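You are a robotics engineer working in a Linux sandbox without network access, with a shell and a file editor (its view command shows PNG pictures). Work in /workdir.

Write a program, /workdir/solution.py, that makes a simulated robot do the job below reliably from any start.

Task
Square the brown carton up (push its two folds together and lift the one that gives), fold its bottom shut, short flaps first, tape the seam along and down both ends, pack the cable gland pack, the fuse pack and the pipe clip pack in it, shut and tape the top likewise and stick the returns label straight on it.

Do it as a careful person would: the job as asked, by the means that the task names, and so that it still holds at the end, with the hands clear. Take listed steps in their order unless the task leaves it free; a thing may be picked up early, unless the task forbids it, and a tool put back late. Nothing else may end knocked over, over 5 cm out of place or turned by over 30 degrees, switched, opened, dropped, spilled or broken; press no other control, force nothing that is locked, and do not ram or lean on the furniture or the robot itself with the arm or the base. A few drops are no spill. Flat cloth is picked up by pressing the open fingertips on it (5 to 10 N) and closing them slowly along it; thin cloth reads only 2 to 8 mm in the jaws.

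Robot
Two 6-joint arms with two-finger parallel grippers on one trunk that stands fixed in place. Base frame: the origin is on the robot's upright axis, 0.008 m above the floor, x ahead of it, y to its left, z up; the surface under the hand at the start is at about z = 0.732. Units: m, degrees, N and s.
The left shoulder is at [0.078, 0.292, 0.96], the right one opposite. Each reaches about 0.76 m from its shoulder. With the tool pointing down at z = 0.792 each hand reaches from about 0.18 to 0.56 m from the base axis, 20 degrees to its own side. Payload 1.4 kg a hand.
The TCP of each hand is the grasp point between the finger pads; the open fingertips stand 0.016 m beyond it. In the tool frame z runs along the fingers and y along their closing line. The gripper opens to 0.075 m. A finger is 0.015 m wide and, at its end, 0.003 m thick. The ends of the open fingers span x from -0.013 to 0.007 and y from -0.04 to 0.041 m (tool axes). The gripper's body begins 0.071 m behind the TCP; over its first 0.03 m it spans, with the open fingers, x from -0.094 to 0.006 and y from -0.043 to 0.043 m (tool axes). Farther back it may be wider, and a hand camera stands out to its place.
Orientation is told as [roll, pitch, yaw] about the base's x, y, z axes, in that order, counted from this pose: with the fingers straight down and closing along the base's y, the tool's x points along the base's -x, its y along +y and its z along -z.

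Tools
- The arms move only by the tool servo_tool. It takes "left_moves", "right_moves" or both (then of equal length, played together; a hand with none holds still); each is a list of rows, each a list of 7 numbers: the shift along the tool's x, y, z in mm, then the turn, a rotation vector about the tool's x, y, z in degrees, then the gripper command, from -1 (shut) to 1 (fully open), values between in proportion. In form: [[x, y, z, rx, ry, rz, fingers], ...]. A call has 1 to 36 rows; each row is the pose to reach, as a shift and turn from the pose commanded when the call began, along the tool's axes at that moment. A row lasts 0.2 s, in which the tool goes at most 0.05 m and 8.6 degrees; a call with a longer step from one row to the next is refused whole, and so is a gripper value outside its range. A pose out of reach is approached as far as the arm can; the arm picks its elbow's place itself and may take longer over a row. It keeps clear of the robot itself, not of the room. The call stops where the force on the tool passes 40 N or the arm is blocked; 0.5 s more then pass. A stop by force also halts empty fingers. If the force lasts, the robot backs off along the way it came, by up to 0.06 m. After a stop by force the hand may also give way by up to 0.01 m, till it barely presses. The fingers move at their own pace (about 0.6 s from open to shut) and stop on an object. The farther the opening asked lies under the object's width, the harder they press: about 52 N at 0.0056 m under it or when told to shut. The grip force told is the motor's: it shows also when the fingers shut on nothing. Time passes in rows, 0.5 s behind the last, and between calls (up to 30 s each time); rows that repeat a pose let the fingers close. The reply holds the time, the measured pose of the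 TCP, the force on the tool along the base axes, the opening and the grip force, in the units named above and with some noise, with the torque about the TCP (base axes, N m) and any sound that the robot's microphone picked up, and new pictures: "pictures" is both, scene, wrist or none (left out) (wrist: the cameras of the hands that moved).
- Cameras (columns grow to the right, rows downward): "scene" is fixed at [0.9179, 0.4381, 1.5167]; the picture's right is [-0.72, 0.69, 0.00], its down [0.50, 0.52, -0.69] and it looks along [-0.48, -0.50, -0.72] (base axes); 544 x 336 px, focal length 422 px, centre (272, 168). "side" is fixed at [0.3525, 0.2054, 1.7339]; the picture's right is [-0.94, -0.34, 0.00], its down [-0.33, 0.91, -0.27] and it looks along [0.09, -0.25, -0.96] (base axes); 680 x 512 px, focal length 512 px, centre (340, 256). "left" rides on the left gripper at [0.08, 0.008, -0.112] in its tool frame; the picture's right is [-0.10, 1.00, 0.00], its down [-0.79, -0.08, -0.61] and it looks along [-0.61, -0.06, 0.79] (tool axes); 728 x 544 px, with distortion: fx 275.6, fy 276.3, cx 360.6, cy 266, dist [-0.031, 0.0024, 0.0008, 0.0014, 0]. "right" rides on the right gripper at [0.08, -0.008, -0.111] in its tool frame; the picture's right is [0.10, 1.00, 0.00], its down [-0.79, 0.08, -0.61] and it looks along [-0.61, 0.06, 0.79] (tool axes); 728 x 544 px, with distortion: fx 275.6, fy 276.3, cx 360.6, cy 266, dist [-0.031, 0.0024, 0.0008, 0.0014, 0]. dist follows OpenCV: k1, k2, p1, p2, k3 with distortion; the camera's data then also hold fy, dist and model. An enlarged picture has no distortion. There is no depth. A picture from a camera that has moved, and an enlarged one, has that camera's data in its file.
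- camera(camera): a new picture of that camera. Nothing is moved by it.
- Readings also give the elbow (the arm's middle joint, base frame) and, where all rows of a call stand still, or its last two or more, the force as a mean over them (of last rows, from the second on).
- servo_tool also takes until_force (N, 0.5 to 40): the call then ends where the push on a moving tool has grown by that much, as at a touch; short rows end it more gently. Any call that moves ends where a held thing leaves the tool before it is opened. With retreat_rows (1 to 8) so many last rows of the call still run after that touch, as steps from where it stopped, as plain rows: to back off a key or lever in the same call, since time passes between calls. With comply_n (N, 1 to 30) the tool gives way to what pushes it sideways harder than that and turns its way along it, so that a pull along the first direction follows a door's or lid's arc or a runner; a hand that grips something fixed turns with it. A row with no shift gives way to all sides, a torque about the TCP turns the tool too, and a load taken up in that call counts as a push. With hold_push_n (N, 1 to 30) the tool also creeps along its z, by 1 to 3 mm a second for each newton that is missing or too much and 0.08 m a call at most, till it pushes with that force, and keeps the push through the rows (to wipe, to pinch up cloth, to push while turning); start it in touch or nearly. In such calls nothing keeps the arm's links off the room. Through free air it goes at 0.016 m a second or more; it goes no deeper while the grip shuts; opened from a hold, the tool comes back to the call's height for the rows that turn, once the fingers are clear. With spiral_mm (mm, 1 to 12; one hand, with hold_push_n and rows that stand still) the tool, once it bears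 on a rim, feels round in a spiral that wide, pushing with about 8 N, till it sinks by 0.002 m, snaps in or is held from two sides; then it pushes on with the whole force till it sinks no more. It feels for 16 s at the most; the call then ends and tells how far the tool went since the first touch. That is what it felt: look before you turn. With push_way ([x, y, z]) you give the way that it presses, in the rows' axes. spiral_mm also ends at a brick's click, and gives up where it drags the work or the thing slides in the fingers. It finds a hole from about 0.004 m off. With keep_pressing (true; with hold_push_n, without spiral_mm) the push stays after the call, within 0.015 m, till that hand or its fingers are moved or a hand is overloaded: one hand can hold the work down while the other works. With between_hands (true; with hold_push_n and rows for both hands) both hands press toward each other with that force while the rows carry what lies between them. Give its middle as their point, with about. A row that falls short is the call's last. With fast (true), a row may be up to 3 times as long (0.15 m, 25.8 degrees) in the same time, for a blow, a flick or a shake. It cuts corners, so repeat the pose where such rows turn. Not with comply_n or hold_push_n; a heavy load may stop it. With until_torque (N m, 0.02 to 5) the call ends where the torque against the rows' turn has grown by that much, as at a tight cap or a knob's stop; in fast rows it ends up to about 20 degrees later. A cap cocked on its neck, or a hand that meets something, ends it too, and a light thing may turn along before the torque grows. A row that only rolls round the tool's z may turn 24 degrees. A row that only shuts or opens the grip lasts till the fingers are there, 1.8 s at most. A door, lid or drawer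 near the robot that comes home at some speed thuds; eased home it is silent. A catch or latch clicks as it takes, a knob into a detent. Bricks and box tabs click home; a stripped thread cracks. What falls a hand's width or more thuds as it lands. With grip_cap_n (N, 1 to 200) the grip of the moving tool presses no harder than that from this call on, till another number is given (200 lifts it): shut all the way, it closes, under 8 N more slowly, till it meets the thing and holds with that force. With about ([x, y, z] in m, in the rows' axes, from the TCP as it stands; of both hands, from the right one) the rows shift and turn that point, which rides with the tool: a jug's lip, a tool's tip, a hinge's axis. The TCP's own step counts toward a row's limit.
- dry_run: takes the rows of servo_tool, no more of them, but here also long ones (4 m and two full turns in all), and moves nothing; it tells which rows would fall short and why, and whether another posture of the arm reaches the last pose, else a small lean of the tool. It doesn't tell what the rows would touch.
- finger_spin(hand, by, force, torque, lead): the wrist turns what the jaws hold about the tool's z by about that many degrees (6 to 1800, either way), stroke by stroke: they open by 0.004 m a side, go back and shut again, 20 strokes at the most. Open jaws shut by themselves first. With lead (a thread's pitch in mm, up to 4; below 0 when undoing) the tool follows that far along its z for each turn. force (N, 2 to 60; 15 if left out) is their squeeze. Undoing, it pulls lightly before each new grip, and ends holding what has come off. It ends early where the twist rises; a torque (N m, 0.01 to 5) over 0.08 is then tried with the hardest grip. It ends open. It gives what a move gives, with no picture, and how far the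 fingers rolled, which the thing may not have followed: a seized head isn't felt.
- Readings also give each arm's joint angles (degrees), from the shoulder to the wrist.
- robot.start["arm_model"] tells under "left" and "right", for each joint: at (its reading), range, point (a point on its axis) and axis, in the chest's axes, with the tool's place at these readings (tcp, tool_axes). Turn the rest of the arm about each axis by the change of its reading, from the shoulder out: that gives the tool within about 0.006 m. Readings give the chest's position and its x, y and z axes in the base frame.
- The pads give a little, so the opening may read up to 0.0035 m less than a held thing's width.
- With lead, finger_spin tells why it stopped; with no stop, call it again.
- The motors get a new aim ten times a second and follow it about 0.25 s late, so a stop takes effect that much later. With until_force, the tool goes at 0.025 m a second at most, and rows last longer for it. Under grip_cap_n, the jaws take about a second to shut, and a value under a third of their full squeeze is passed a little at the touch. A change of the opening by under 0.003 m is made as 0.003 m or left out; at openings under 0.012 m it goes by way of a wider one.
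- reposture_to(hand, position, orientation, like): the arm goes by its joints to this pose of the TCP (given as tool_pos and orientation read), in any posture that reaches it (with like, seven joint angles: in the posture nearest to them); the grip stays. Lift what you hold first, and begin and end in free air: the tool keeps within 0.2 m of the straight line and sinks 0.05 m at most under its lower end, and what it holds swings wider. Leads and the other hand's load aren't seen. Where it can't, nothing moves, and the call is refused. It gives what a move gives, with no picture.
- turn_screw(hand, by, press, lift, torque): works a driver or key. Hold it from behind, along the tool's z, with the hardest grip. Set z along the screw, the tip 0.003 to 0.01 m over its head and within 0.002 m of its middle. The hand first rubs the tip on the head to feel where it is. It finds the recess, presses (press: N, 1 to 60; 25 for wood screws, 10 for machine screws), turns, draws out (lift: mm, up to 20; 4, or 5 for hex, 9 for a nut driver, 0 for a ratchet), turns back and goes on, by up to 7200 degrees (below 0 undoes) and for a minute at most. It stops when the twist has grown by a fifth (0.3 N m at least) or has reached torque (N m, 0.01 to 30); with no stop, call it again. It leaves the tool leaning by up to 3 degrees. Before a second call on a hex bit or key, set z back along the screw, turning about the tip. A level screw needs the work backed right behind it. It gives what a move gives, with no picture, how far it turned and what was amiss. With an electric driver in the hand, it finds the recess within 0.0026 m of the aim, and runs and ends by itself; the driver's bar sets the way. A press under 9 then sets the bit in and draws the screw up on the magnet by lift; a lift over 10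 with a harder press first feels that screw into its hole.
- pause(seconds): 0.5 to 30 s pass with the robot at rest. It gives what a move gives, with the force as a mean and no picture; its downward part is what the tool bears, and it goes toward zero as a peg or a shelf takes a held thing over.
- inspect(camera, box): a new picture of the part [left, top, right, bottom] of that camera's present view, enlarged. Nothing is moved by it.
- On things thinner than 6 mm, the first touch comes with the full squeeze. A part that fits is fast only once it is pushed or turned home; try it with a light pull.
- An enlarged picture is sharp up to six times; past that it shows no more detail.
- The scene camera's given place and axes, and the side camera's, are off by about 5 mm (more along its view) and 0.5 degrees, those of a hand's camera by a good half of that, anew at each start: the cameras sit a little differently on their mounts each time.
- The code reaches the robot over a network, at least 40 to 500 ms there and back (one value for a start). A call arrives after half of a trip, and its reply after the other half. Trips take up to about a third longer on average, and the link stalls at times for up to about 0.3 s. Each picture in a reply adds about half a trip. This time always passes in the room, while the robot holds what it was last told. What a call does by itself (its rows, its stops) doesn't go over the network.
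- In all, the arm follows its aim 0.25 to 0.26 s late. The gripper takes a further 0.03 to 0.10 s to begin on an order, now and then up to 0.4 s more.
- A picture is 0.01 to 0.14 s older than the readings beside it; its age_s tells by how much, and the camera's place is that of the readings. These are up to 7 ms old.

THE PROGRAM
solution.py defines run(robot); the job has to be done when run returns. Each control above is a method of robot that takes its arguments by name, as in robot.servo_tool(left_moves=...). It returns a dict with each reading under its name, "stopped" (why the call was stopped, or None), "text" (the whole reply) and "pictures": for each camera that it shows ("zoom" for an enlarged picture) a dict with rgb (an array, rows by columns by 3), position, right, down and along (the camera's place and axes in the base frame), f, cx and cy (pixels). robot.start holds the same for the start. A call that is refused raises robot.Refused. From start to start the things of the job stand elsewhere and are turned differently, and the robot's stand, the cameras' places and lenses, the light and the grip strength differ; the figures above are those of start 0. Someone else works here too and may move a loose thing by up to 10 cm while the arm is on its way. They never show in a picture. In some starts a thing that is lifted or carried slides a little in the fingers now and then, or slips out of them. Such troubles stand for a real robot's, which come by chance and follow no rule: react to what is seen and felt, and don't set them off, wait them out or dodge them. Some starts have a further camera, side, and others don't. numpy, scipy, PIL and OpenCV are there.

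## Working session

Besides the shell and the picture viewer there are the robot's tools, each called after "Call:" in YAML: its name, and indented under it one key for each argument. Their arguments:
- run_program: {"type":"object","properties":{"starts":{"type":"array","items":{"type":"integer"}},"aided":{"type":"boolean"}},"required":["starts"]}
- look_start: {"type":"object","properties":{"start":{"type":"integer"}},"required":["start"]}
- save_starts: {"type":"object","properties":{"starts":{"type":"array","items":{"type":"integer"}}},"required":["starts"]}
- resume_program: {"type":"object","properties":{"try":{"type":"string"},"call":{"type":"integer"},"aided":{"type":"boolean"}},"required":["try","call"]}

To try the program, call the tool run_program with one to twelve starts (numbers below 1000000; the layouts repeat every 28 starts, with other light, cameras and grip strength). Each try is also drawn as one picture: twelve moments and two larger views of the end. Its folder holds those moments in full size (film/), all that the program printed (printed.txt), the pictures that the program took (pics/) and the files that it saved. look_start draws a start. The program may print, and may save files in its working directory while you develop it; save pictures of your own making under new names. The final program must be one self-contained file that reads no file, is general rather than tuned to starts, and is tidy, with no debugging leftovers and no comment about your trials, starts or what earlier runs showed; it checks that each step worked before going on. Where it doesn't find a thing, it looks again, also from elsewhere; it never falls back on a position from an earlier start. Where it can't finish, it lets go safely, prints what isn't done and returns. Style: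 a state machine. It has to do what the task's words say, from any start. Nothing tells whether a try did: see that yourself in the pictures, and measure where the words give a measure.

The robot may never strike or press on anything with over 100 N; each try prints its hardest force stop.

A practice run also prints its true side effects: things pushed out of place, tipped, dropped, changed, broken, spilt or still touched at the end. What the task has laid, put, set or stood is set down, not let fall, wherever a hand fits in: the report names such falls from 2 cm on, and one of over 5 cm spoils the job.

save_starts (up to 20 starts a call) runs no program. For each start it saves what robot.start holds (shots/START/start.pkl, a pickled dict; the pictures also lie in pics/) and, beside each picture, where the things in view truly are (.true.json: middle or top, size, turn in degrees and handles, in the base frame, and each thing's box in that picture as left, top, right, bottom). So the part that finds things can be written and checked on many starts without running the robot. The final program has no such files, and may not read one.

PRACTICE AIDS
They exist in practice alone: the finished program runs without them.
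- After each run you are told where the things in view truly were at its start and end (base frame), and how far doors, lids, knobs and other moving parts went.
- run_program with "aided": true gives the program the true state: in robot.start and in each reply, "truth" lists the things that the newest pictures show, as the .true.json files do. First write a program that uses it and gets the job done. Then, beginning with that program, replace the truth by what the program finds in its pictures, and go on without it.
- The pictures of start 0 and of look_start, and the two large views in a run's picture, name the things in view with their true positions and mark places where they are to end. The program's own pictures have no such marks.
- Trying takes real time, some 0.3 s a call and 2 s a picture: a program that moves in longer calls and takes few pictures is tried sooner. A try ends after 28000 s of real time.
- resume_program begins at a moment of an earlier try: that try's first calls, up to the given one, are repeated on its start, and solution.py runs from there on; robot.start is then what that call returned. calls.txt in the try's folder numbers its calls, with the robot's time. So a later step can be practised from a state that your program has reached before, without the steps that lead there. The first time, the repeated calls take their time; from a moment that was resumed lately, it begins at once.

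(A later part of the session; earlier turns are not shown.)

Call:
run_program:
  starts: [57,66,69,71,68,27,73,74]
  aided: true

```text
start 57: the program ran to its end; ended at 1277 s after 969 calls; force stops 1, the hardest at 40 N; side effects: pk glands on the floor; pk glands was dropped, not set down; cable gland pack was let fall 73 cm into its place; picture: runs/110_start57/film.png
truly, at the start (base frame, m): brown carton middle [0.42, -0.215, 0.752], turned -111.0 degrees; cable gland pack middle [0.51, -0.009, 0.77], turned 166.0 degrees; brown carton inside top [0.379, -0.198, 0.828], turned -111.0 degrees; fuse pack middle [0.67, -0.187, 0.76], turned -44.0 degrees; pipe clip pack middle [0.605, 0.134, 0.769], turned -127.0 degrees; returns label middle [0.684, -0.005, 0.825], turned -121.0 degrees; brown carton back bottom flap middle [0.283, -0.322, 0.761], turned to 0.0 degrees (shut 90.0, open 0.0); brown carton front bottom flap middle [0.337, -0.182, 0.752], turned to 0.0 degrees (shut 90.0, open 0.0); brown carton back wall middle [0.366, -0.354, 0.761], turned to 178.0 degrees (shut 90.0, open 0.0); brown carton left bottom flap middle [0.354, -0.151, 0.758], turned to 0.0 degrees (shut 90.0, open 0.0); brown carton right bottom flap middle [0.274, -0.356, 0.754], turned to -0.0 degrees (shut 90.0, open 0.0); brown carton left wall middle [0.433, -0.182, 0.758], turned to 2.0 degrees (shut 90.0, open 0.0); brown carton back top flap middle [0.448, -0.387, 0.761], turned to 0.0 degrees (shut 90.0, open 0.0); brown carton front top flap middle [0.503, -0.247, 0.752], turned to 0.0 degrees (shut 90.0, open 0.0); brown carton left top flap middle [0.512, -0.213, 0.758], turned to 0.0 degrees (shut 90.0, open 0.0); blue tape gun middle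 [0.245, -0.59, 0.779], turned -33.0 degrees
truly, at the end (base frame, m): brown carton middle [0.514, -0.077, 0.802], turned -46.0 degrees; cable gland pack middle [0.396, 0.287, 0.03], turned 178.0 degrees; brown carton inside top [0.459, -0.13, 0.758], turned -46.0 degrees; fuse pack middle [0.712, 0.126, 0.76], turned -14.0 degrees; pipe clip pack middle [0.604, 0.132, 0.769], turned -126.0 degrees; returns label middle [0.684, -0.005, 0.825], turned -121.0 degrees; brown carton back top flap middle [0.408, -0.187, 0.891], turned to 1.2 degrees (shut 90.0, open 0.0); brown carton back wall middle [0.407, -0.187, 0.802], turned to 91.9 degrees (shut 90.0, open 0.0); brown carton right top flap middle [0.539, -0.212, 0.887], turned to 0.0 degrees (shut 90.0, open 0.0); brown carton left top flap middle [0.383, -0.052, 0.887], turned to -0.0 degrees (shut 90.0, open 0.0); blue tape gun middle [0.252, -0.459, 0.779], turned 39.0 degrees; brown carton front top flap middle [0.515, -0.076, 0.891], turned to -1.4 degrees (shut 90.0, open 0.0); brown carton back bottom flap middle [0.435, -0.161, 0.752], turned to 90.2 degrees (shut 90.0, open 0.0); brown carton right wall middle [0.539, -0.212, 0.802], turned to 88.1 degrees (shut 90.0, open 0.0); brown carton left wall middle [0.383, -0.052, 0.802], turned to 88.1 degrees (shut 90.0, open 0.0); brown carton right bottom flap middle [0.511, -0.186, 0.755], turned to 89.9 degrees (shut 90.0, open 0.0)
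truly, parts that move: brown carton back bottom flap turns from 90 (shut) to 0 (open) degrees: 0 at the start, -6.8 to 90.3 on the way, 90.2 at the end; brown carton front bottom flap turns from 90 (shut) to 0 (open) degrees: 0 at the start, -0.3 to 90.3 on the way, 90.2 at the end; brown carton back wall turns from 90 (shut) to 0 (open) degrees: 178 at the start, 45 to 178 on the way, 91.9 at the end; brown carton left bottom flap turns from 90 (shut) to 0 (open) degrees: 0 at the start, -0.1 to 113.8 on the way, 89.9 at the end; brown carton right bottom flap turns from 90 (shut) to 0 (open) degrees: -0 at the start, -0 to 109.7 on the way, 89.9 at the end; brown carton left wall turns from 90 (shut) to 0 (open) degrees: 2 at the start, 2 to 135 on the way, 88.1 at the end; brown carton back top flap turns from 90 (shut) to 0 (open) degrees: 0 at the start, -2.4 to 1.4 on the way, 1.2 at the end; brown carton front top flap turns from 90 (shut) to 0 (open) degrees: 0 at the start, -9.1 to 7.4 on the way, -1.4 at the end

start 66: the program ran to its end; ended at 309 s after 210 calls; force stops 0; side effects: none; picture: runs/110_start66/film.png
truly, at the start (base frame, m): cable gland pack middle [0.495, -0.045, 0.76], turned 113.0 degrees; brown carton inside top [0.562, -0.259, 0.819], turned -86.0 degrees; fuse pack middle [0.616, -0.018, 0.75], turned 115.0 degrees; pipe clip pack middle [0.561, 0.182, 0.759], turned 142.0 degrees; returns label middle [0.728, -0.037, 0.815], turned -72.0 degrees; brown carton left bottom flap middle [0.519, -0.227, 0.748], turned to 0.0 degrees (shut 90.0, open 0.0); brown carton front bottom flap middle [0.518, -0.262, 0.742], turned to 0.0 degrees (shut 90.0, open 0.0); brown carton back bottom flap middle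 [0.528, -0.412, 0.751], turned to 0.0 degrees (shut 90.0, open 0.0); brown carton left wall middle [0.604, -0.221, 0.748], turned to 2.0 degrees (shut 90.0, open 0.0); brown carton right bottom flap middle [0.534, -0.446, 0.744], turned to -0.0 degrees (shut 90.0, open 0.0); brown carton back wall middle [0.617, -0.406, 0.751], turned to 178.0 degrees (shut 90.0, open 0.0); brown carton right wall middle [0.619, -0.441, 0.744], turned to 2.0 degrees (shut 90.0, open 0.0)
truly, at the end (base frame, m): brown carton middle [0.517, -0.083, 0.742], turned -90.0 degrees; cable gland pack middle [0.479, 0.335, 0.76], turned -135.0 degrees; brown carton inside top [0.472, -0.082, 0.819], turned -90.0 degrees; fuse pack middle [0.683, 0.314, 0.75], turned -165.0 degrees; pipe clip pack middle [0.561, 0.182, 0.759], turned 142.0 degrees; returns label middle [0.728, -0.037, 0.815], turned -72.0 degrees; brown carton back bottom flap middle [0.427, -0.121, 0.891], turned to -1.3 degrees (shut 90.0, open 0.0); brown carton right bottom flap middle [0.43, -0.213, 0.816], turned to 0.0 degrees (shut 90.0, open 0.0); brown carton back wall middle [0.516, -0.122, 0.89], turned to 105.1 degrees (shut 90.0, open 0.0); brown carton right wall middle [0.515, -0.214, 0.816], turned to 74.9 degrees (shut 90.0, open 0.0); brown carton back top flap middle [0.605, -0.122, 0.89], turned to 0.1 degrees (shut 90.0, open 0.0); brown carton right top flap middle [0.6, -0.215, 0.816], turned to 0.0 degrees (shut 90.0, open 0.0); brown carton left bottom flap middle [0.432, 0.01, 0.817], turned to 0.3 degrees (shut 90.0, open 0.0); brown carton front bottom flap middle [0.428, -0.082, 0.742], turned to 0.7 degrees (shut 90.0, open 0.0); brown carton left wall middle [0.517, 0.01, 0.817], turned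 to 74.9 degrees (shut 90.0, open 0.0)
truly, parts that move: brown carton left bottom flap turns from 90 (shut) to 0 (open) degrees: 0 at the start, 0 to 0.4 on the way, 0.3 at the end; brown carton front bottom flap turns from 90 (shut) to 0 (open) degrees: 0 at the start, 0 to 0.7 on the way, 0.7 at the end; brown carton back bottom flap turns from 90 (shut) to 0 (open) degrees: 0 at the start, -7.8 to 0 on the way, -1.3 at the end; brown carton left wall turns from 90 (shut) to 0 (open) degrees: 2 at the start, 2 to 135 on the way, 74.9 at the end; brown carton right bottom flap turns from 90 (shut) to 0 (open) degrees: -0 at the start, -0 to -0 on the way, 0 at the end; brown carton back wall turns from 90 (shut) to 0 (open) degrees: 178 at the start, 45 to 178 on the way, 105.1 at the end; brown carton right wall turns from 90 (shut) to 0 (open) degrees: 2 at the start, 2 to 135 on the way, 74.9 at the end; brown carton left top flap turns from 90 (shut) to 0 (open) degrees: 0 at the start, 0 to 0 on the way, 0 at the end

start 69: the program ran to its end; ended at 999 s after 692 calls; force stops 0; side effects: pk fuses on the floor; pk fuses was dropped, not set down; fuse pack was let fall 69 cm into its place; picture: runs/110_start69/film.png
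truly, at the start (base frame, m): brown carton middle [0.366, -0.193, 0.748], turned -106.0 degrees; cable gland pack middle [0.456, 0.07, 0.767], turned 46.0 degrees; brown carton inside top [0.323, -0.181, 0.825], turned -106.0 degrees; fuse pack middle [0.506, -0.051, 0.757], turned 169.0 degrees; pipe clip pack middle [0.605, 0.044, 0.766], turned -140.0 degrees; returns label middle [0.661, -0.105, 0.822], turned -123.0 degrees; brown carton back wall middle [0.325, -0.337, 0.758], turned to 178.0 degrees (shut 90.0, open 0.0); brown carton back bottom flap middle [0.239, -0.312, 0.758], turned to 0.0 degrees (shut 90.0, open 0.0); brown carton back top flap middle [0.41, -0.362, 0.758], turned to 0.0 degrees (shut 90.0, open 0.0); brown carton left wall middle [0.376, -0.159, 0.755], turned to 2.0 degrees (shut 90.0, open 0.0); brown carton front bottom flap middle [0.281, -0.168, 0.748], turned to 0.0 degrees (shut 90.0, open 0.0); brown carton front top flap middle [0.452, -0.217, 0.748], turned to 0.0 degrees (shut 90.0, open 0.0); brown carton left bottom flap middle [0.294, -0.136, 0.755], turned to 0.0 degrees (shut 90.0, open 0.0); brown carton left top flap middle [0.457, -0.183, 0.755], turned to 0.0 degrees (shut 90.0, open 0.0); blue tape gun middle [0.178, -0.554, 0.776], turned -40.0 degrees; leaflet middle [0.645, -0.486, 0.879], turned -119.0 degrees
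truly, at the end (base frame, m): brown carton middle [0.464, -0.008, 0.799], turned -45.0 degrees; cable gland pack middle [0.469, -0.07, 0.774], turned -47.0 degrees; brown carton inside top [0.41, -0.062, 0.754], turned -45.0 degrees; fuse pack middle [0.671, 0.387, 0.017], turned -177.0 degrees; pipe clip pack middle [0.429, -0.124, 0.773], turned -42.0 degrees; returns label middle [0.661, -0.105, 0.822], turned -123.0 degrees; brown carton back top flap middle [0.36, -0.121, 0.888], turned to -0.4 degrees (shut 90.0, open 0.0); brown carton right top flap middle [0.491, -0.143, 0.884], turned to 0.0 degrees (shut 90.0, open 0.0); brown carton back wall middle [0.36, -0.12, 0.799], turned to 92.6 degrees (shut 90.0, open 0.0); brown carton left top flap middle [0.333, 0.015, 0.884], turned to 0.0 degrees (shut 90.0, open 0.0); blue tape gun middle [0.224, -0.511, 0.776], turned 24.0 degrees; brown carton right wall middle [0.491, -0.143, 0.799], turned to 87.4 degrees (shut 90.0, open 0.0); brown carton back bottom flap middle [0.387, -0.093, 0.749], turned to 90.2 degrees (shut 90.0, open 0.0); brown carton front top flap middle [0.465, -0.007, 0.888], turned to -1.4 degrees (shut 90.0, open 0.0); brown carton right bottom flap middle [0.463, -0.117, 0.752], turned to 89.9 degrees (shut 90.0, open 0.0); brown carton left wall middle [0.333, 0.015, 0.799], turned to 87.4 degrees (shut 90.0, open 0.0)
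truly, parts that move: brown carton back wall turns from 90 (shut) to 0 (open) degrees: 178 at the start, 45 to 178 on the way, 92.6 at the end; brown carton back bottom flap turns from 90 (shut) to 0 (open) degrees: 0 at the start, -7.6 to 90.3 on the way, 90.2 at the end; brown carton back top flap turns from 90 (shut) to 0 (open) degrees: 0 at the start, -0.4 to 10.8 on the way, -0.4 at the end; brown carton left wall turns from 90 (shut) to 0 (open) degrees: 2 at the start, 2 to 135 on the way, 87.4 at the end; brown carton front bottom flap turns from 90 (shut) to 0 (open) degrees: 0 at the start, 0 to 90.3 on the way, 90.2 at the end; brown carton front top flap turns from 90 (shut) to 0 (open) degrees: 0 at the start, -9.3 to 6.4 on the way, -1.4 at the end; brown carton left bottom flap turns from 90 (shut) to 0 (open) degrees: 0 at the start, 0 to 113.1 on the way, 89.9 at the end; brown carton left top flap turns from 90 (shut) to 0 (open) degrees: 0 at the start, 0 to 0 on the way, 0 at the end

start 71: the program ran to its end; ended at 284 s after 173 calls; force stops 0; side effects: none; picture: runs/110_start71/film.png
truly, at the start (base frame, m): brown carton middle [0.357, -0.135, 0.751], turned -136.0 degrees; cable gland pack middle [0.362, 0.109, 0.77], turned 141.0 degrees; brown carton inside top [0.326, -0.103, 0.828], turned -136.0 degrees; fuse pack middle [0.441, 0.184, 0.76], turned -152.0 degrees; pipe clip pack middle [0.579, 0.113, 0.769], turned -135.0 degrees; returns label middle [0.625, 0.006, 0.825], turned -108.0 degrees; brown carton left wall middle [0.382, -0.111, 0.758], turned to 2.0 degrees (shut 90.0, open 0.0); brown carton left bottom flap middle [0.323, -0.05, 0.758], turned to 0.0 degrees (shut 90.0, open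 0.0); brown carton front bottom flap middle [0.295, -0.072, 0.751], turned to 0.0 degrees (shut 90.0, open 0.0); brown carton back wall middle [0.249, -0.24, 0.761], turned to 178.0 degrees (shut 90.0, open 0.0); brown carton back bottom flap middle [0.187, -0.176, 0.761], turned to 0.0 degrees (shut 90.0, open 0.0); brown carton left top flap middle [0.441, -0.172, 0.758], turned to 0.0 degrees (shut 90.0, open 0.0); brown carton front top flap middle [0.418, -0.199, 0.751], turned to 0.0 degrees (shut 90.0, open 0.0); brown carton back top flap middle [0.311, -0.304, 0.761], turned to 0.0 degrees (shut 90.0, open 0.0); leaflet middle [0.569, -0.358, 0.882], turned -135.0 degrees; label feeder middle [0.649, -0.002, 0.787], turned -108.0 degrees
truly, at the end (base frame, m): brown carton middle [0.38, -0.095, 0.751], turned -114.0 degrees; cable gland pack middle [0.601, 0.299, 0.77], turned 165.0 degrees; brown carton inside top [0.339, -0.077, 0.828], turned -114.0 degrees; fuse pack middle [0.441, 0.184, 0.76], turned -152.0 degrees; pipe clip pack middle [0.579, 0.113, 0.769], turned -135.0 degrees; returns label middle [0.625, 0.006, 0.825], turned -108.0 degrees; brown carton back wall middle [0.319, -0.232, 0.761], turned to 178.0 degrees (shut 90.0, open 0.0); brown carton back top flap middle [0.4, -0.268, 0.76], turned to 0.5 degrees (shut 90.0, open 0.0); brown carton back bottom flap middle [0.238, -0.195, 0.761], turned to 0.0 degrees (shut 90.0, open 0.0); leaflet middle [0.569, -0.358, 0.882], turned -135.0 degrees; brown carton front top flap middle [0.461, -0.131, 0.751], turned to 0.0 degrees (shut 90.0, open 0.0); brown carton front bottom flap middle [0.299, -0.058, 0.751], turned to 0.0 degrees (shut 90.0, open 0.0); brown carton left wall middle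 [0.394, -0.063, 0.758], turned to 2.0 degrees (shut 90.0, open 0.0); brown carton left top flap middle [0.472, -0.097, 0.758], turned to 0.0 degrees (shut 90.0, open 0.0); blue tape gun middle [0.092, -0.513, 0.779], turned -7.0 degrees; brown carton left bottom flap middle [0.317, -0.028, 0.758], turned to 0.3 degrees (shut 90.0, open 0.0)
truly, parts that move: brown carton left wall turns from 90 (shut) to 0 (open) degrees: 2 at the start, 2 to 2 on the way, 2 at the end; brown carton left bottom flap turns from 90 (shut) to 0 (open) degrees: 0 at the start, 0 to 0.4 on the way, 0.3 at the end; brown carton front bottom flap turns from 90 (shut) to 0 (open) degrees: 0 at the start, 0 to 0 on the way, 0 at the end; brown carton back wall turns from 90 (shut) to 0 (open) degrees: 178 at the start, 178 to 178 on the way, 178 at the end; brown carton back bottom flap turns from 90 (shut) to 0 (open) degrees: 0 at the start, 0 to 0 on the way, 0 at the end; brown carton left top flap turns from 90 (shut) to 0 (open) degrees: 0 at the start, 0 to 0 on the way, 0 at the end; brown carton front top flap turns from 90 (shut) to 0 (open) degrees: 0 at the start, 0 to 0 on the way, 0 at the end; brown carton back top flap turns from 90 (shut) to 0 (open) degrees: 0 at the start, 0 to 0.5 on the way, 0.5 at the end

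start 68: the program ran to its end; ended at 1471 s after 1220 calls; force stops 0; side effects: none; picture: runs/110_start68/film.png
truly, at the start (base frame, m): brown carton middle [0.357, -0.014, 0.74], turned -67.0 degrees; cable gland pack middle [0.298, 0.248, 0.758], turned 95.0 degrees; brown carton inside top [0.316, -0.031, 0.816], turned -67.0 degrees; fuse pack middle [0.416, 0.208, 0.748], turned -52.0 degrees; pipe clip pack middle [0.425, 0.462, 0.757], turned -160.0 degrees; returns label middle [0.526, 0.287, 0.813], turned -100.0 degrees; brown carton left bottom flap middle [0.265, -0.015, 0.746], turned to 0.0 degrees (shut 90.0, open 0.0); brown carton front bottom flap middle [0.275, -0.049, 0.74], turned to 0.0 degrees (shut 90.0, open 0.0); brown carton left wall middle [0.343, 0.018, 0.746], turned to 2.0 degrees (shut 90.0, open 0.0); brown carton left top flap middle [0.422, 0.051, 0.746], turned to 0.0 degrees (shut 90.0, open 0.0); brown carton front top flap middle [0.439, 0.02, 0.74], turned to 0.0 degrees (shut 90.0, open 0.0); brown carton back bottom flap middle [0.333, -0.187, 0.749], turned to 0.0 degrees (shut 90.0, open 0.0); brown carton back wall middle [0.415, -0.153, 0.749], turned to 178.0 degrees (shut 90.0, open 0.0); label feeder middle [0.552, 0.283, 0.775], turned -100.0 degrees; brown carton back top flap middle [0.497, -0.118, 0.749], turned to 0.0 degrees (shut 90.0, open 0.0)
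truly, at the end (base frame, m): brown carton middle [0.483, -0.033, 0.79], turned -43.0 degrees; cable gland pack middle [0.492, -0.094, 0.765], turned 130.0 degrees; brown carton inside top [0.431, -0.089, 0.746], turned -43.0 degrees; fuse pack middle [0.469, -0.124, 0.794], turned -43.0 degrees; pipe clip pack middle [0.446, -0.148, 0.764], turned 139.0 degrees; returns label middle [0.456, -0.067, 0.843], turned -133.0 degrees; brown carton back top flap middle [0.408, -0.121, 0.841], turned to 90.2 degrees (shut 90.0, open 0.0); brown carton back wall middle [0.382, -0.149, 0.79], turned to 92.1 degrees (shut 90.0, open 0.0); brown carton right top flap middle [0.486, -0.142, 0.837], turned to 90.0 degrees (shut 90.0, open 0.0); brown carton left top flap middle [0.379, -0.04, 0.837], turned to 90.0 degrees (shut 90.0, open 0.0); brown carton front top flap middle [0.457, -0.061, 0.841], turned to 90.3 degrees (shut 90.0, open 0.0); brown carton right wall middle [0.515, -0.167, 0.79], turned to 87.9 degrees (shut 90.0, open 0.0); brown carton back bottom flap middle [0.408, -0.121, 0.74], turned to 90.0 degrees (shut 90.0, open 0.0); label feeder middle [0.552, 0.283, 0.775], turned -100.0 degrees; brown carton left wall middle [0.35, -0.015, 0.79], turned to 87.9 degrees (shut 90.0, open 0.0); brown carton left bottom flap middle [0.379, -0.04, 0.743], turned to 89.7 degrees (shut 90.0, open 0.0)
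truly, parts that move: brown carton left bottom flap turns from 90 (shut) to 0 (open) degrees: 0 at the start, 0 to 116.7 on the way, 89.7 at the end; brown carton front bottom flap turns from 90 (shut) to 0 (open) degrees: 0 at the start, 0 to 90.3 on the way, 90 at the end; brown carton left wall turns from 90 (shut) to 0 (open) degrees: 2 at the start, 2 to 135 on the way, 87.9 at the end; brown carton left top flap turns from 90 (shut) to 0 (open) degrees: 0 at the start, 0 to 120.2 on the way, 90 at the end; brown carton front top flap turns from 90 (shut) to 0 (open) degrees: 0 at the start, -7.4 to 90.3 on the way, 90.3 at the end; brown carton back bottom flap turns from 90 (shut) to 0 (open) degrees: 0 at the start, -8.2 to 90.3 on the way, 90 at the end; brown carton back wall turns from 90 (shut) to 0 (open) degrees: 178 at the start, 45 to 178 on the way, 92.1 at the end; brown carton back top flap turns from 90 (shut) to 0 (open) degrees: 0 at the start, -0.7 to 90.3 on the way, 90.2 at the end

start 27: the program ran to its end; ended at 856 s after 764 calls; force stops 1, the hardest at 40 N; side effects: none; picture: runs/110_start27/film.png
truly, at the start (base frame, m): brown carton middle [0.542, -0.238, 0.752], turned -95.0 degrees; cable gland pack middle [0.532, -0.008, 0.77], turned -179.0 degrees; brown carton inside top [0.498, -0.233, 0.828], turned -95.0 degrees; fuse pack middle [0.696, 0.016, 0.76], turned 58.0 degrees; pipe clip pack middle [0.721, 0.153, 0.769], turned 104.0 degrees; returns label middle [0.78, -0.043, 0.825], turned -106.0 degrees; brown carton front bottom flap middle [0.454, -0.229, 0.752], turned to 0.0 degrees (shut 90.0, open 0.0); brown carton left bottom flap middle [0.461, -0.194, 0.758], turned to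 0.0 degrees (shut 90.0, open 0.0); brown carton back bottom flap middle [0.439, -0.378, 0.761], turned to 0.0 degrees (shut 90.0, open 0.0); brown carton left wall middle [0.545, -0.203, 0.758], turned to 2.0 degrees (shut 90.0, open 0.0); brown carton back wall middle [0.528, -0.387, 0.761], turned to 178.0 degrees (shut 90.0, open 0.0); brown carton left top flap middle [0.63, -0.211, 0.758], turned to 0.0 degrees (shut 90.0, open 0.0); brown carton front top flap middle [0.631, -0.246, 0.752], turned to 0.0 degrees (shut 90.0, open 0.0); brown carton back top flap middle [0.616, -0.395, 0.761], turned to 0.0 degrees (shut 90.0, open 0.0)
truly, at the end (base frame, m): cable gland pack middle [0.644, 0.335, 0.77], turned -178.0 degrees; brown carton inside top [0.626, 0.108, 0.088], turned -36.0 degrees; fuse pack middle [0.696, 0.016, 0.76], turned 58.0 degrees; pipe clip pack middle [0.721, 0.153, 0.769], turned 104.0 degrees; returns label middle [0.78, -0.043, 0.825], turned -106.0 degrees; blue tape gun middle [0.452, -0.492, 0.779], turned 49.0 degrees
truly, parts that move: brown carton front bottom flap turns from 90 (shut) to 0 (open) degrees: 0 at the start, -0.1 to 90.4 on the way, 90.2 at the end; brown carton left bottom flap turns from 90 (shut) to 0 (open) degrees: 0 at the start, 0 to 113.1 on the way, 90 at the end; brown carton back bottom flap turns from 90 (shut) to 0 (open) degrees: 0 at the start, -7.5 to 90.3 on the way, 90.3 at the end; brown carton left wall turns from 90 (shut) to 0 (open) degrees: 2 at the start, 2 to 135 on the way, 88.8 at the end; brown carton back wall turns from 90 (shut) to 0 (open) degrees: 178 at the start, 45 to 178 on the way, 91.2 at the end; brown carton left top flap turns from 90 (shut) to 0 (open) degrees: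 0 at the start, 0 to 3.4 on the way, 2.4 at the end; brown carton front top flap turns from 90 (shut) to 0 (open) degrees: 0 at the start, -3.8 to 5 on the way, -1.8 at the end; brown carton back top flap turns from 90 (shut) to 0 (open) degrees: 0 at the start, -3.1 to 5.3 on the way, 2.6 at the end

start 73: the program ran to its end; ended at 1377 s after 1132 calls; force stops 0; side effects: none; picture: runs/110_start73/film.png
truly, at the start (base frame, m): brown carton middle [0.468, 0.028, 0.739], turned -73.0 degrees; cable gland pack middle [0.383, 0.209, 0.758], turned 0.0 degrees; brown carton inside top [0.425, 0.015, 0.816], turned -73.0 degrees; fuse pack middle [0.486, 0.23, 0.748], turned -74.0 degrees; pipe clip pack middle [0.488, 0.44, 0.757], turned -58.0 degrees; returns label middle [0.614, 0.271, 0.813], turned -113.0 degrees; brown carton left bottom flap middle [0.376, 0.037, 0.746], turned to 0.0 degrees (shut 90.0, open 0.0); brown carton front bottom flap middle [0.383, 0.002, 0.739], turned to 0.0 degrees (shut 90.0, open 0.0); brown carton back bottom flap middle [0.427, -0.141, 0.749], turned to 0.0 degrees (shut 90.0, open 0.0); brown carton left wall middle [0.457, 0.062, 0.746], turned to 2.0 degrees (shut 90.0, open 0.0); brown carton back wall middle [0.512, -0.115, 0.749], turned to 178.0 degrees (shut 90.0, open 0.0); brown carton left top flap middle [0.538, 0.087, 0.746], turned to 0.0 degrees (shut 90.0, open 0.0); brown carton front top flap middle [0.552, 0.055, 0.739], turned to 0.0 degrees (shut 90.0, open 0.0); brown carton back top flap middle [0.597, -0.089, 0.749], turned to 0.0 degrees (shut 90.0, open 0.0); label feeder middle [0.638, 0.262, 0.775], turned -113.0 degrees
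truly, at the end (base frame, m): brown carton middle [0.499, -0.022, 0.79], turned -44.0 degrees; cable gland pack middle [0.501, -0.078, 0.765], turned -47.0 degrees; brown carton inside top [0.446, -0.078, 0.745], turned -44.0 degrees; fuse pack middle [0.491, -0.111, 0.795], turned -44.0 degrees; pipe clip pack middle [0.468, -0.129, 0.764], turned -41.0 degrees; returns label middle [0.47, -0.048, 0.843], turned -133.0 degrees; brown carton back top flap middle [0.419, -0.106, 0.841], turned to 90.2 degrees (shut 90.0, open 0.0); brown carton back wall middle [0.393, -0.134, 0.79], turned to 90.1 degrees (shut 90.0, open 0.0); brown carton right top flap middle [0.499, -0.129, 0.837], turned to 90.0 degrees (shut 90.0, open 0.0); brown carton left top flap middle [0.393, -0.027, 0.837], turned to 90.0 degrees (shut 90.0, open 0.0); brown carton front top flap middle [0.473, -0.05, 0.841], turned to 90.3 degrees (shut 90.0, open 0.0); brown carton right wall middle [0.527, -0.155, 0.79], turned to 89.9 degrees (shut 90.0, open 0.0); brown carton back bottom flap middle [0.419, -0.106, 0.739], turned to 90.0 degrees (shut 90.0, open 0.0); brown carton left wall middle [0.365, -0.001, 0.79], turned to 89.9 degrees (shut 90.0, open 0.0); brown carton left bottom flap middle [0.393, -0.027, 0.743], turned to 89.7 degrees (shut 90.0, open 0.0); brown carton front bottom flap middle [0.473, -0.05, 0.739], turned to 90.0 degrees (shut 90.0, open 0.0)
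truly, parts that move: brown carton left bottom flap turns from 90 (shut) to 0 (open) degrees: 0 at the start, 0 to 112.6 on the way, 89.7 at the end; brown carton front bottom flap turns from 90 (shut) to 0 (open) degrees: 0 at the start, -2.4 to 90.3 on the way, 90 at the end; brown carton back bottom flap turns from 90 (shut) to 0 (open) degrees: 0 at the start, -7.6 to 90.3 on the way, 90 at the end; brown carton left wall turns from 90 (shut) to 0 (open) degrees: 2 at the start, 2 to 135 on the way, 89.9 at the end; brown carton back wall turns from 90 (shut) to 0 (open) degrees: 178 at the start, 45 to 178 on the way, 90.1 at the end; brown carton left top flap turns from 90 (shut) to 0 (open) degrees: 0 at the start, 0 to 109.4 on the way, 90 at the end; brown carton front top flap turns from 90 (shut) to 0 (open) degrees: 0 at the start, -9 to 90.3 on the way, 90.3 at the end; brown carton back top flap turns from 90 (shut) to 0 (open) degrees: 0 at the start, 0 to 90.3 on the way, 90.2 at the end

start 74: the program ran to its end; ended at 1009 s after 758 calls; force stops 0; side effects: none; picture: runs/110_start74/film.png
truly, at the start (base frame, m): brown carton middle [0.478, -0.11, 0.751], turned -102.0 degrees; cable gland pack middle [0.405, 0.27, 0.769], turned -130.0 degrees; brown carton inside top [0.434, -0.101, 0.827], turned -102.0 degrees; fuse pack middle [0.537, 0.034, 0.759], turned 172.0 degrees; pipe clip pack middle [0.553, 0.306, 0.768], turned -66.0 degrees; returns label middle [0.634, 0.128, 0.824], turned -102.0 degrees; brown carton left bottom flap middle [0.402, -0.059, 0.757], turned to 0.0 degrees (shut 90.0, open 0.0); brown carton front bottom flap middle [0.391, -0.093, 0.751], turned to 0.0 degrees (shut 90.0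, open 0.0); brown carton back bottom flap middle [0.361, -0.24, 0.76], turned to 0.0 degrees (shut 90.0, open 0.0); brown carton left wall middle [0.485, -0.076, 0.757], turned to 2.0 degrees (shut 90.0, open 0.0); brown carton back wall middle [0.448, -0.257, 0.76], turned to 178.0 degrees (shut 90.0, open 0.0); label feeder middle [0.659, 0.123, 0.786], turned -102.0 degrees; brown carton left top flap middle [0.568, -0.093, 0.757], turned to 0.0 degrees (shut 90.0, open 0.0); brown carton front top flap middle [0.565, -0.128, 0.751], turned to 0.0 degrees (shut 90.0, open 0.0); brown carton back top flap middle [0.535, -0.275, 0.76], turned to 0.0 degrees (shut 90.0, open 0.0)
truly, at the end (base frame, m): brown carton middle [0.498, -0.025, 0.801], turned -44.0 degrees; cable gland pack middle [0.507, -0.085, 0.776], turned 132.0 degrees; brown carton inside top [0.445, -0.081, 0.757], turned -44.0 degrees; fuse pack middle [0.492, -0.121, 0.806], turned 135.0 degrees; pipe clip pack middle [0.457, -0.136, 0.775], turned -42.0 degrees; returns label middle [0.469, -0.055, 0.854], turned -134.0 degrees; brown carton back top flap middle [0.422, -0.112, 0.852], turned to 90.2 degrees (shut 90.0, open 0.0); brown carton back wall middle [0.396, -0.14, 0.801], turned to 92.1 degrees (shut 90.0, open 0.0); brown carton right top flap middle [0.499, -0.134, 0.848], turned to 90.0 degrees (shut 90.0, open 0.0); brown carton left top flap middle [0.394, -0.031, 0.848], turned to 90.0 degrees (shut 90.0, open 0.0); brown carton front top flap middle [0.472, -0.053, 0.852], turned to 90.3 degrees (shut 90.0, open 0.0); brown carton right wall middle [0.528, -0.16, 0.801], turned to 87.9 degrees (shut 90.0, open 0.0); brown carton back bottom flap middle [0.422, -0.112, 0.751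], turned to 90.0 degrees (shut 90.0, open 0.0); brown carton left wall middle [0.366, -0.005, 0.801], turned to 87.9 degrees (shut 90.0, open 0.0); blue tape gun middle [0.402, -0.546, 0.778], turned -2.0 degrees; brown carton left bottom flap middle [0.394, -0.031, 0.754], turned to 89.7 degrees (shut 90.0, open 0.0)
truly, parts that move: brown carton left bottom flap turns from 90 (shut) to 0 (open) degrees: 0 at the start, 0 to 112.7 on the way, 89.7 at the end; brown carton front bottom flap turns from 90 (shut) to 0 (open) degrees: 0 at the start, -0.8 to 90.3 on the way, 90 at the end; brown carton back bottom flap turns from 90 (shut) to 0 (open) degrees: 0 at the start, -8.7 to 90.3 on the way, 90 at the end; brown carton left wall turns from 90 (shut) to 0 (open) degrees: 2 at the start, 2 to 135 on the way, 87.9 at the end; brown carton back wall turns from 90 (shut) to 0 (open) degrees: 178 at the start, 45 to 178 on the way, 92.1 at the end; brown carton left top flap turns from 90 (shut) to 0 (open) degrees: 0 at the start, 0 to 115.9 on the way, 90 at the end; brown carton front top flap turns from 90 (shut) to 0 (open) degrees: 0 at the start, -9 to 90.3 on the way, 90.3 at the end; brown carton back top flap turns from 90 (shut) to 0 (open) degrees: 0 at the start, -0.7 to 90.3 on the way, 90.2 at the end
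```

```bash
cd /workdir && ./sm 110 7
```

```text
27: fold_long_flaps@207 !STOP 221 row 6 (left hand): the held thing left the tool | !STOP 222 row 1 (left hand): the held thing left the tool | start_tape@291 !STOP 292 row 13 (left hand): the force on the tool passed its limit at 40 N (the readings are from after the stop) | !SETBACK 293 an arm has met something [start_tape, travel, go, move, play, play] | finish_tape@382 !SHORT 415 left  row 3 (row 3: the arm would meet the other arm; short by 0.01 m and 0.0 degrees) | !SETBACK 416 an arm has met something [finish_tape, go, move, play, play] | !SHORT 419 left  row 1 (row 1: the arm would meet the other arm; short by 0.009 m and 2.0 degrees) | END in take_gun@746 764 1136s (15 events)
57: arrange@55 !STOP 193 row 4 (right hand): the held thing left the tool | !SETBACK 194 an arm has met something [arrange, put_aside, carry, put, travel, go, move, play, play] | square@274 !STOP 283 row 2 (left hand): the force on the tool passed its limit at 40 N (the readings are from after the stop) | !SETBACK 283 an arm has met something [square, squeeze, move, play, play] | turn@547 !SETBACK 559 the carton has slipped from between the hands [turn, lift_by_walls, lead] | stand@591 !SETBACK 618 the carton is not as it should be [stand, lift_by_flap, locate] | take_pack@622 !SETBACK 769 the cable gland pack cannot be taken [take_pack, fetch] | END in take_pack@942 969 1328s (11 events)
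66: arrange@54 !reach 107 left [ 25.  88.  14.  47.  66. -32.] | !reach 108 left [ 26.  89.  14.  48.  66. -32.] | !reach 109 left [ 26.  89.  14.  48.  66. -32.] | !reach 110 left [ 26.  86.  14.  48.  66. -32.] | !reach 112 left [ 25.  83.  14.  56.  61. -13.] | turn_gun@181 !SETBACK 181 the right arm has no room [turn_gun, fetch, plan_park, plan_carry, rate_holds, __init__] | turn_gun@198 !SETBACK 198 the right arm has no room [turn_gun, fetch, plan_park, plan_carry, rate_holds, __init__] | END in turn_gun@206 210 336s (9 events)
68: fold_long_flaps@169 !STOP 183 row 3 (left hand): the held thing left the tool | !STOP 184 row 3 (left hand): the held thing left the tool | !STOP 185 row 1 (left hand): the held thing left the tool | take_gun@223 !SETBACK 363 the tape gun cannot be taken [take_gun, fetch] | finish_tape@482 !SETBACK 506 the roller is off the seam [finish_tape, roll] | turn@703 !SETBACK 718 the carton has slipped from between the hands [turn, lift_by_walls, lead] | fold_long_flaps@898 !STOP 912 row 6 (left hand): the held thing left the tool | END in check_label@1210 1220 1782s (8 events)
69: square@121 !reach 149 right [-50.  29.  92.  91.  43. -52.] | !SHORT 149 right row 3 (row 3: joint 4 at its end (1 is at the shoulder); short by 0.01 m and 0.0 degrees) | take_pack@559 !SOUND 596 [thud] | !SETBACK 613 the fuse pack is not to be seen [take_pack, fetch, sight, seek] | take_pack@617 !SETBACK 638 the fuse pack is not to be seen [take_pack, fetch, sight, seek] | take_pack@642 !SETBACK 663 the fuse pack is not to be seen [take_pack, fetch, sight, seek] | take_pack@667 !SETBACK 688 the fuse pack is not to be seen [take_pack, fetch, sight, seek] | END in take_pack@667 692 1073s (7 events)
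71: square@98 !SHORT 105 right row 5 (row 5: the arm would meet the robots body; short by 0.003 m and 0.0 degrees) | !SETBACK 107 an arm has met something [square, squeeze, move, play, play] | square@115 !SHORT 123 right row 1 (row 1: the arm would meet the robots body; short by 0.005 m and 1.0 degrees) | !SETBACK 125 an arm has met something [square, squeeze, move, play, play] | square@134 !SHORT 142 right row 1 (row 1: the arm would meet the robots body; short by 0.004 m and 1.0 degrees) | !SETBACK 144 an arm has met something [square, squeeze, move, play, play] | !SHORT 147 right row 1 (row 1: the arm would meet the robots body; short by 0.005 m and 1.0 degrees) | END in square@157 173 309s (9 events)
73: fold_long_flaps@174 !STOP 188 row 5 (left hand): the held thing left the tool | start_tape@259 !SETBACK 292 the roller is off the seam [start_tape, stick, roll] | start_tape@379 !SETBACK 407 the roller is off the seam [start_tape, stick, roll] | turn@582 !SETBACK 595 the carton has slipped from between the hands [turn, lift_by_walls, lead] | take_label@1022 !SETBACK 1045 the label has stayed on its feeder [take_label] | take_label@1049 !SETBACK 1072 the label has stayed on its feeder [take_label] | END in check_label@1122 1132 1708s (6 events)
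74: fold_long_flaps@186 !STOP 200 row 6 (left hand): the held thing left the tool | !STOP 201 row 1 (left hand): the held thing left the tool | fold_long_flaps@543 !STOP 557 row 6 (left hand): the held thing left the tool | END in check_label@748 758 1234s (3 events)
```

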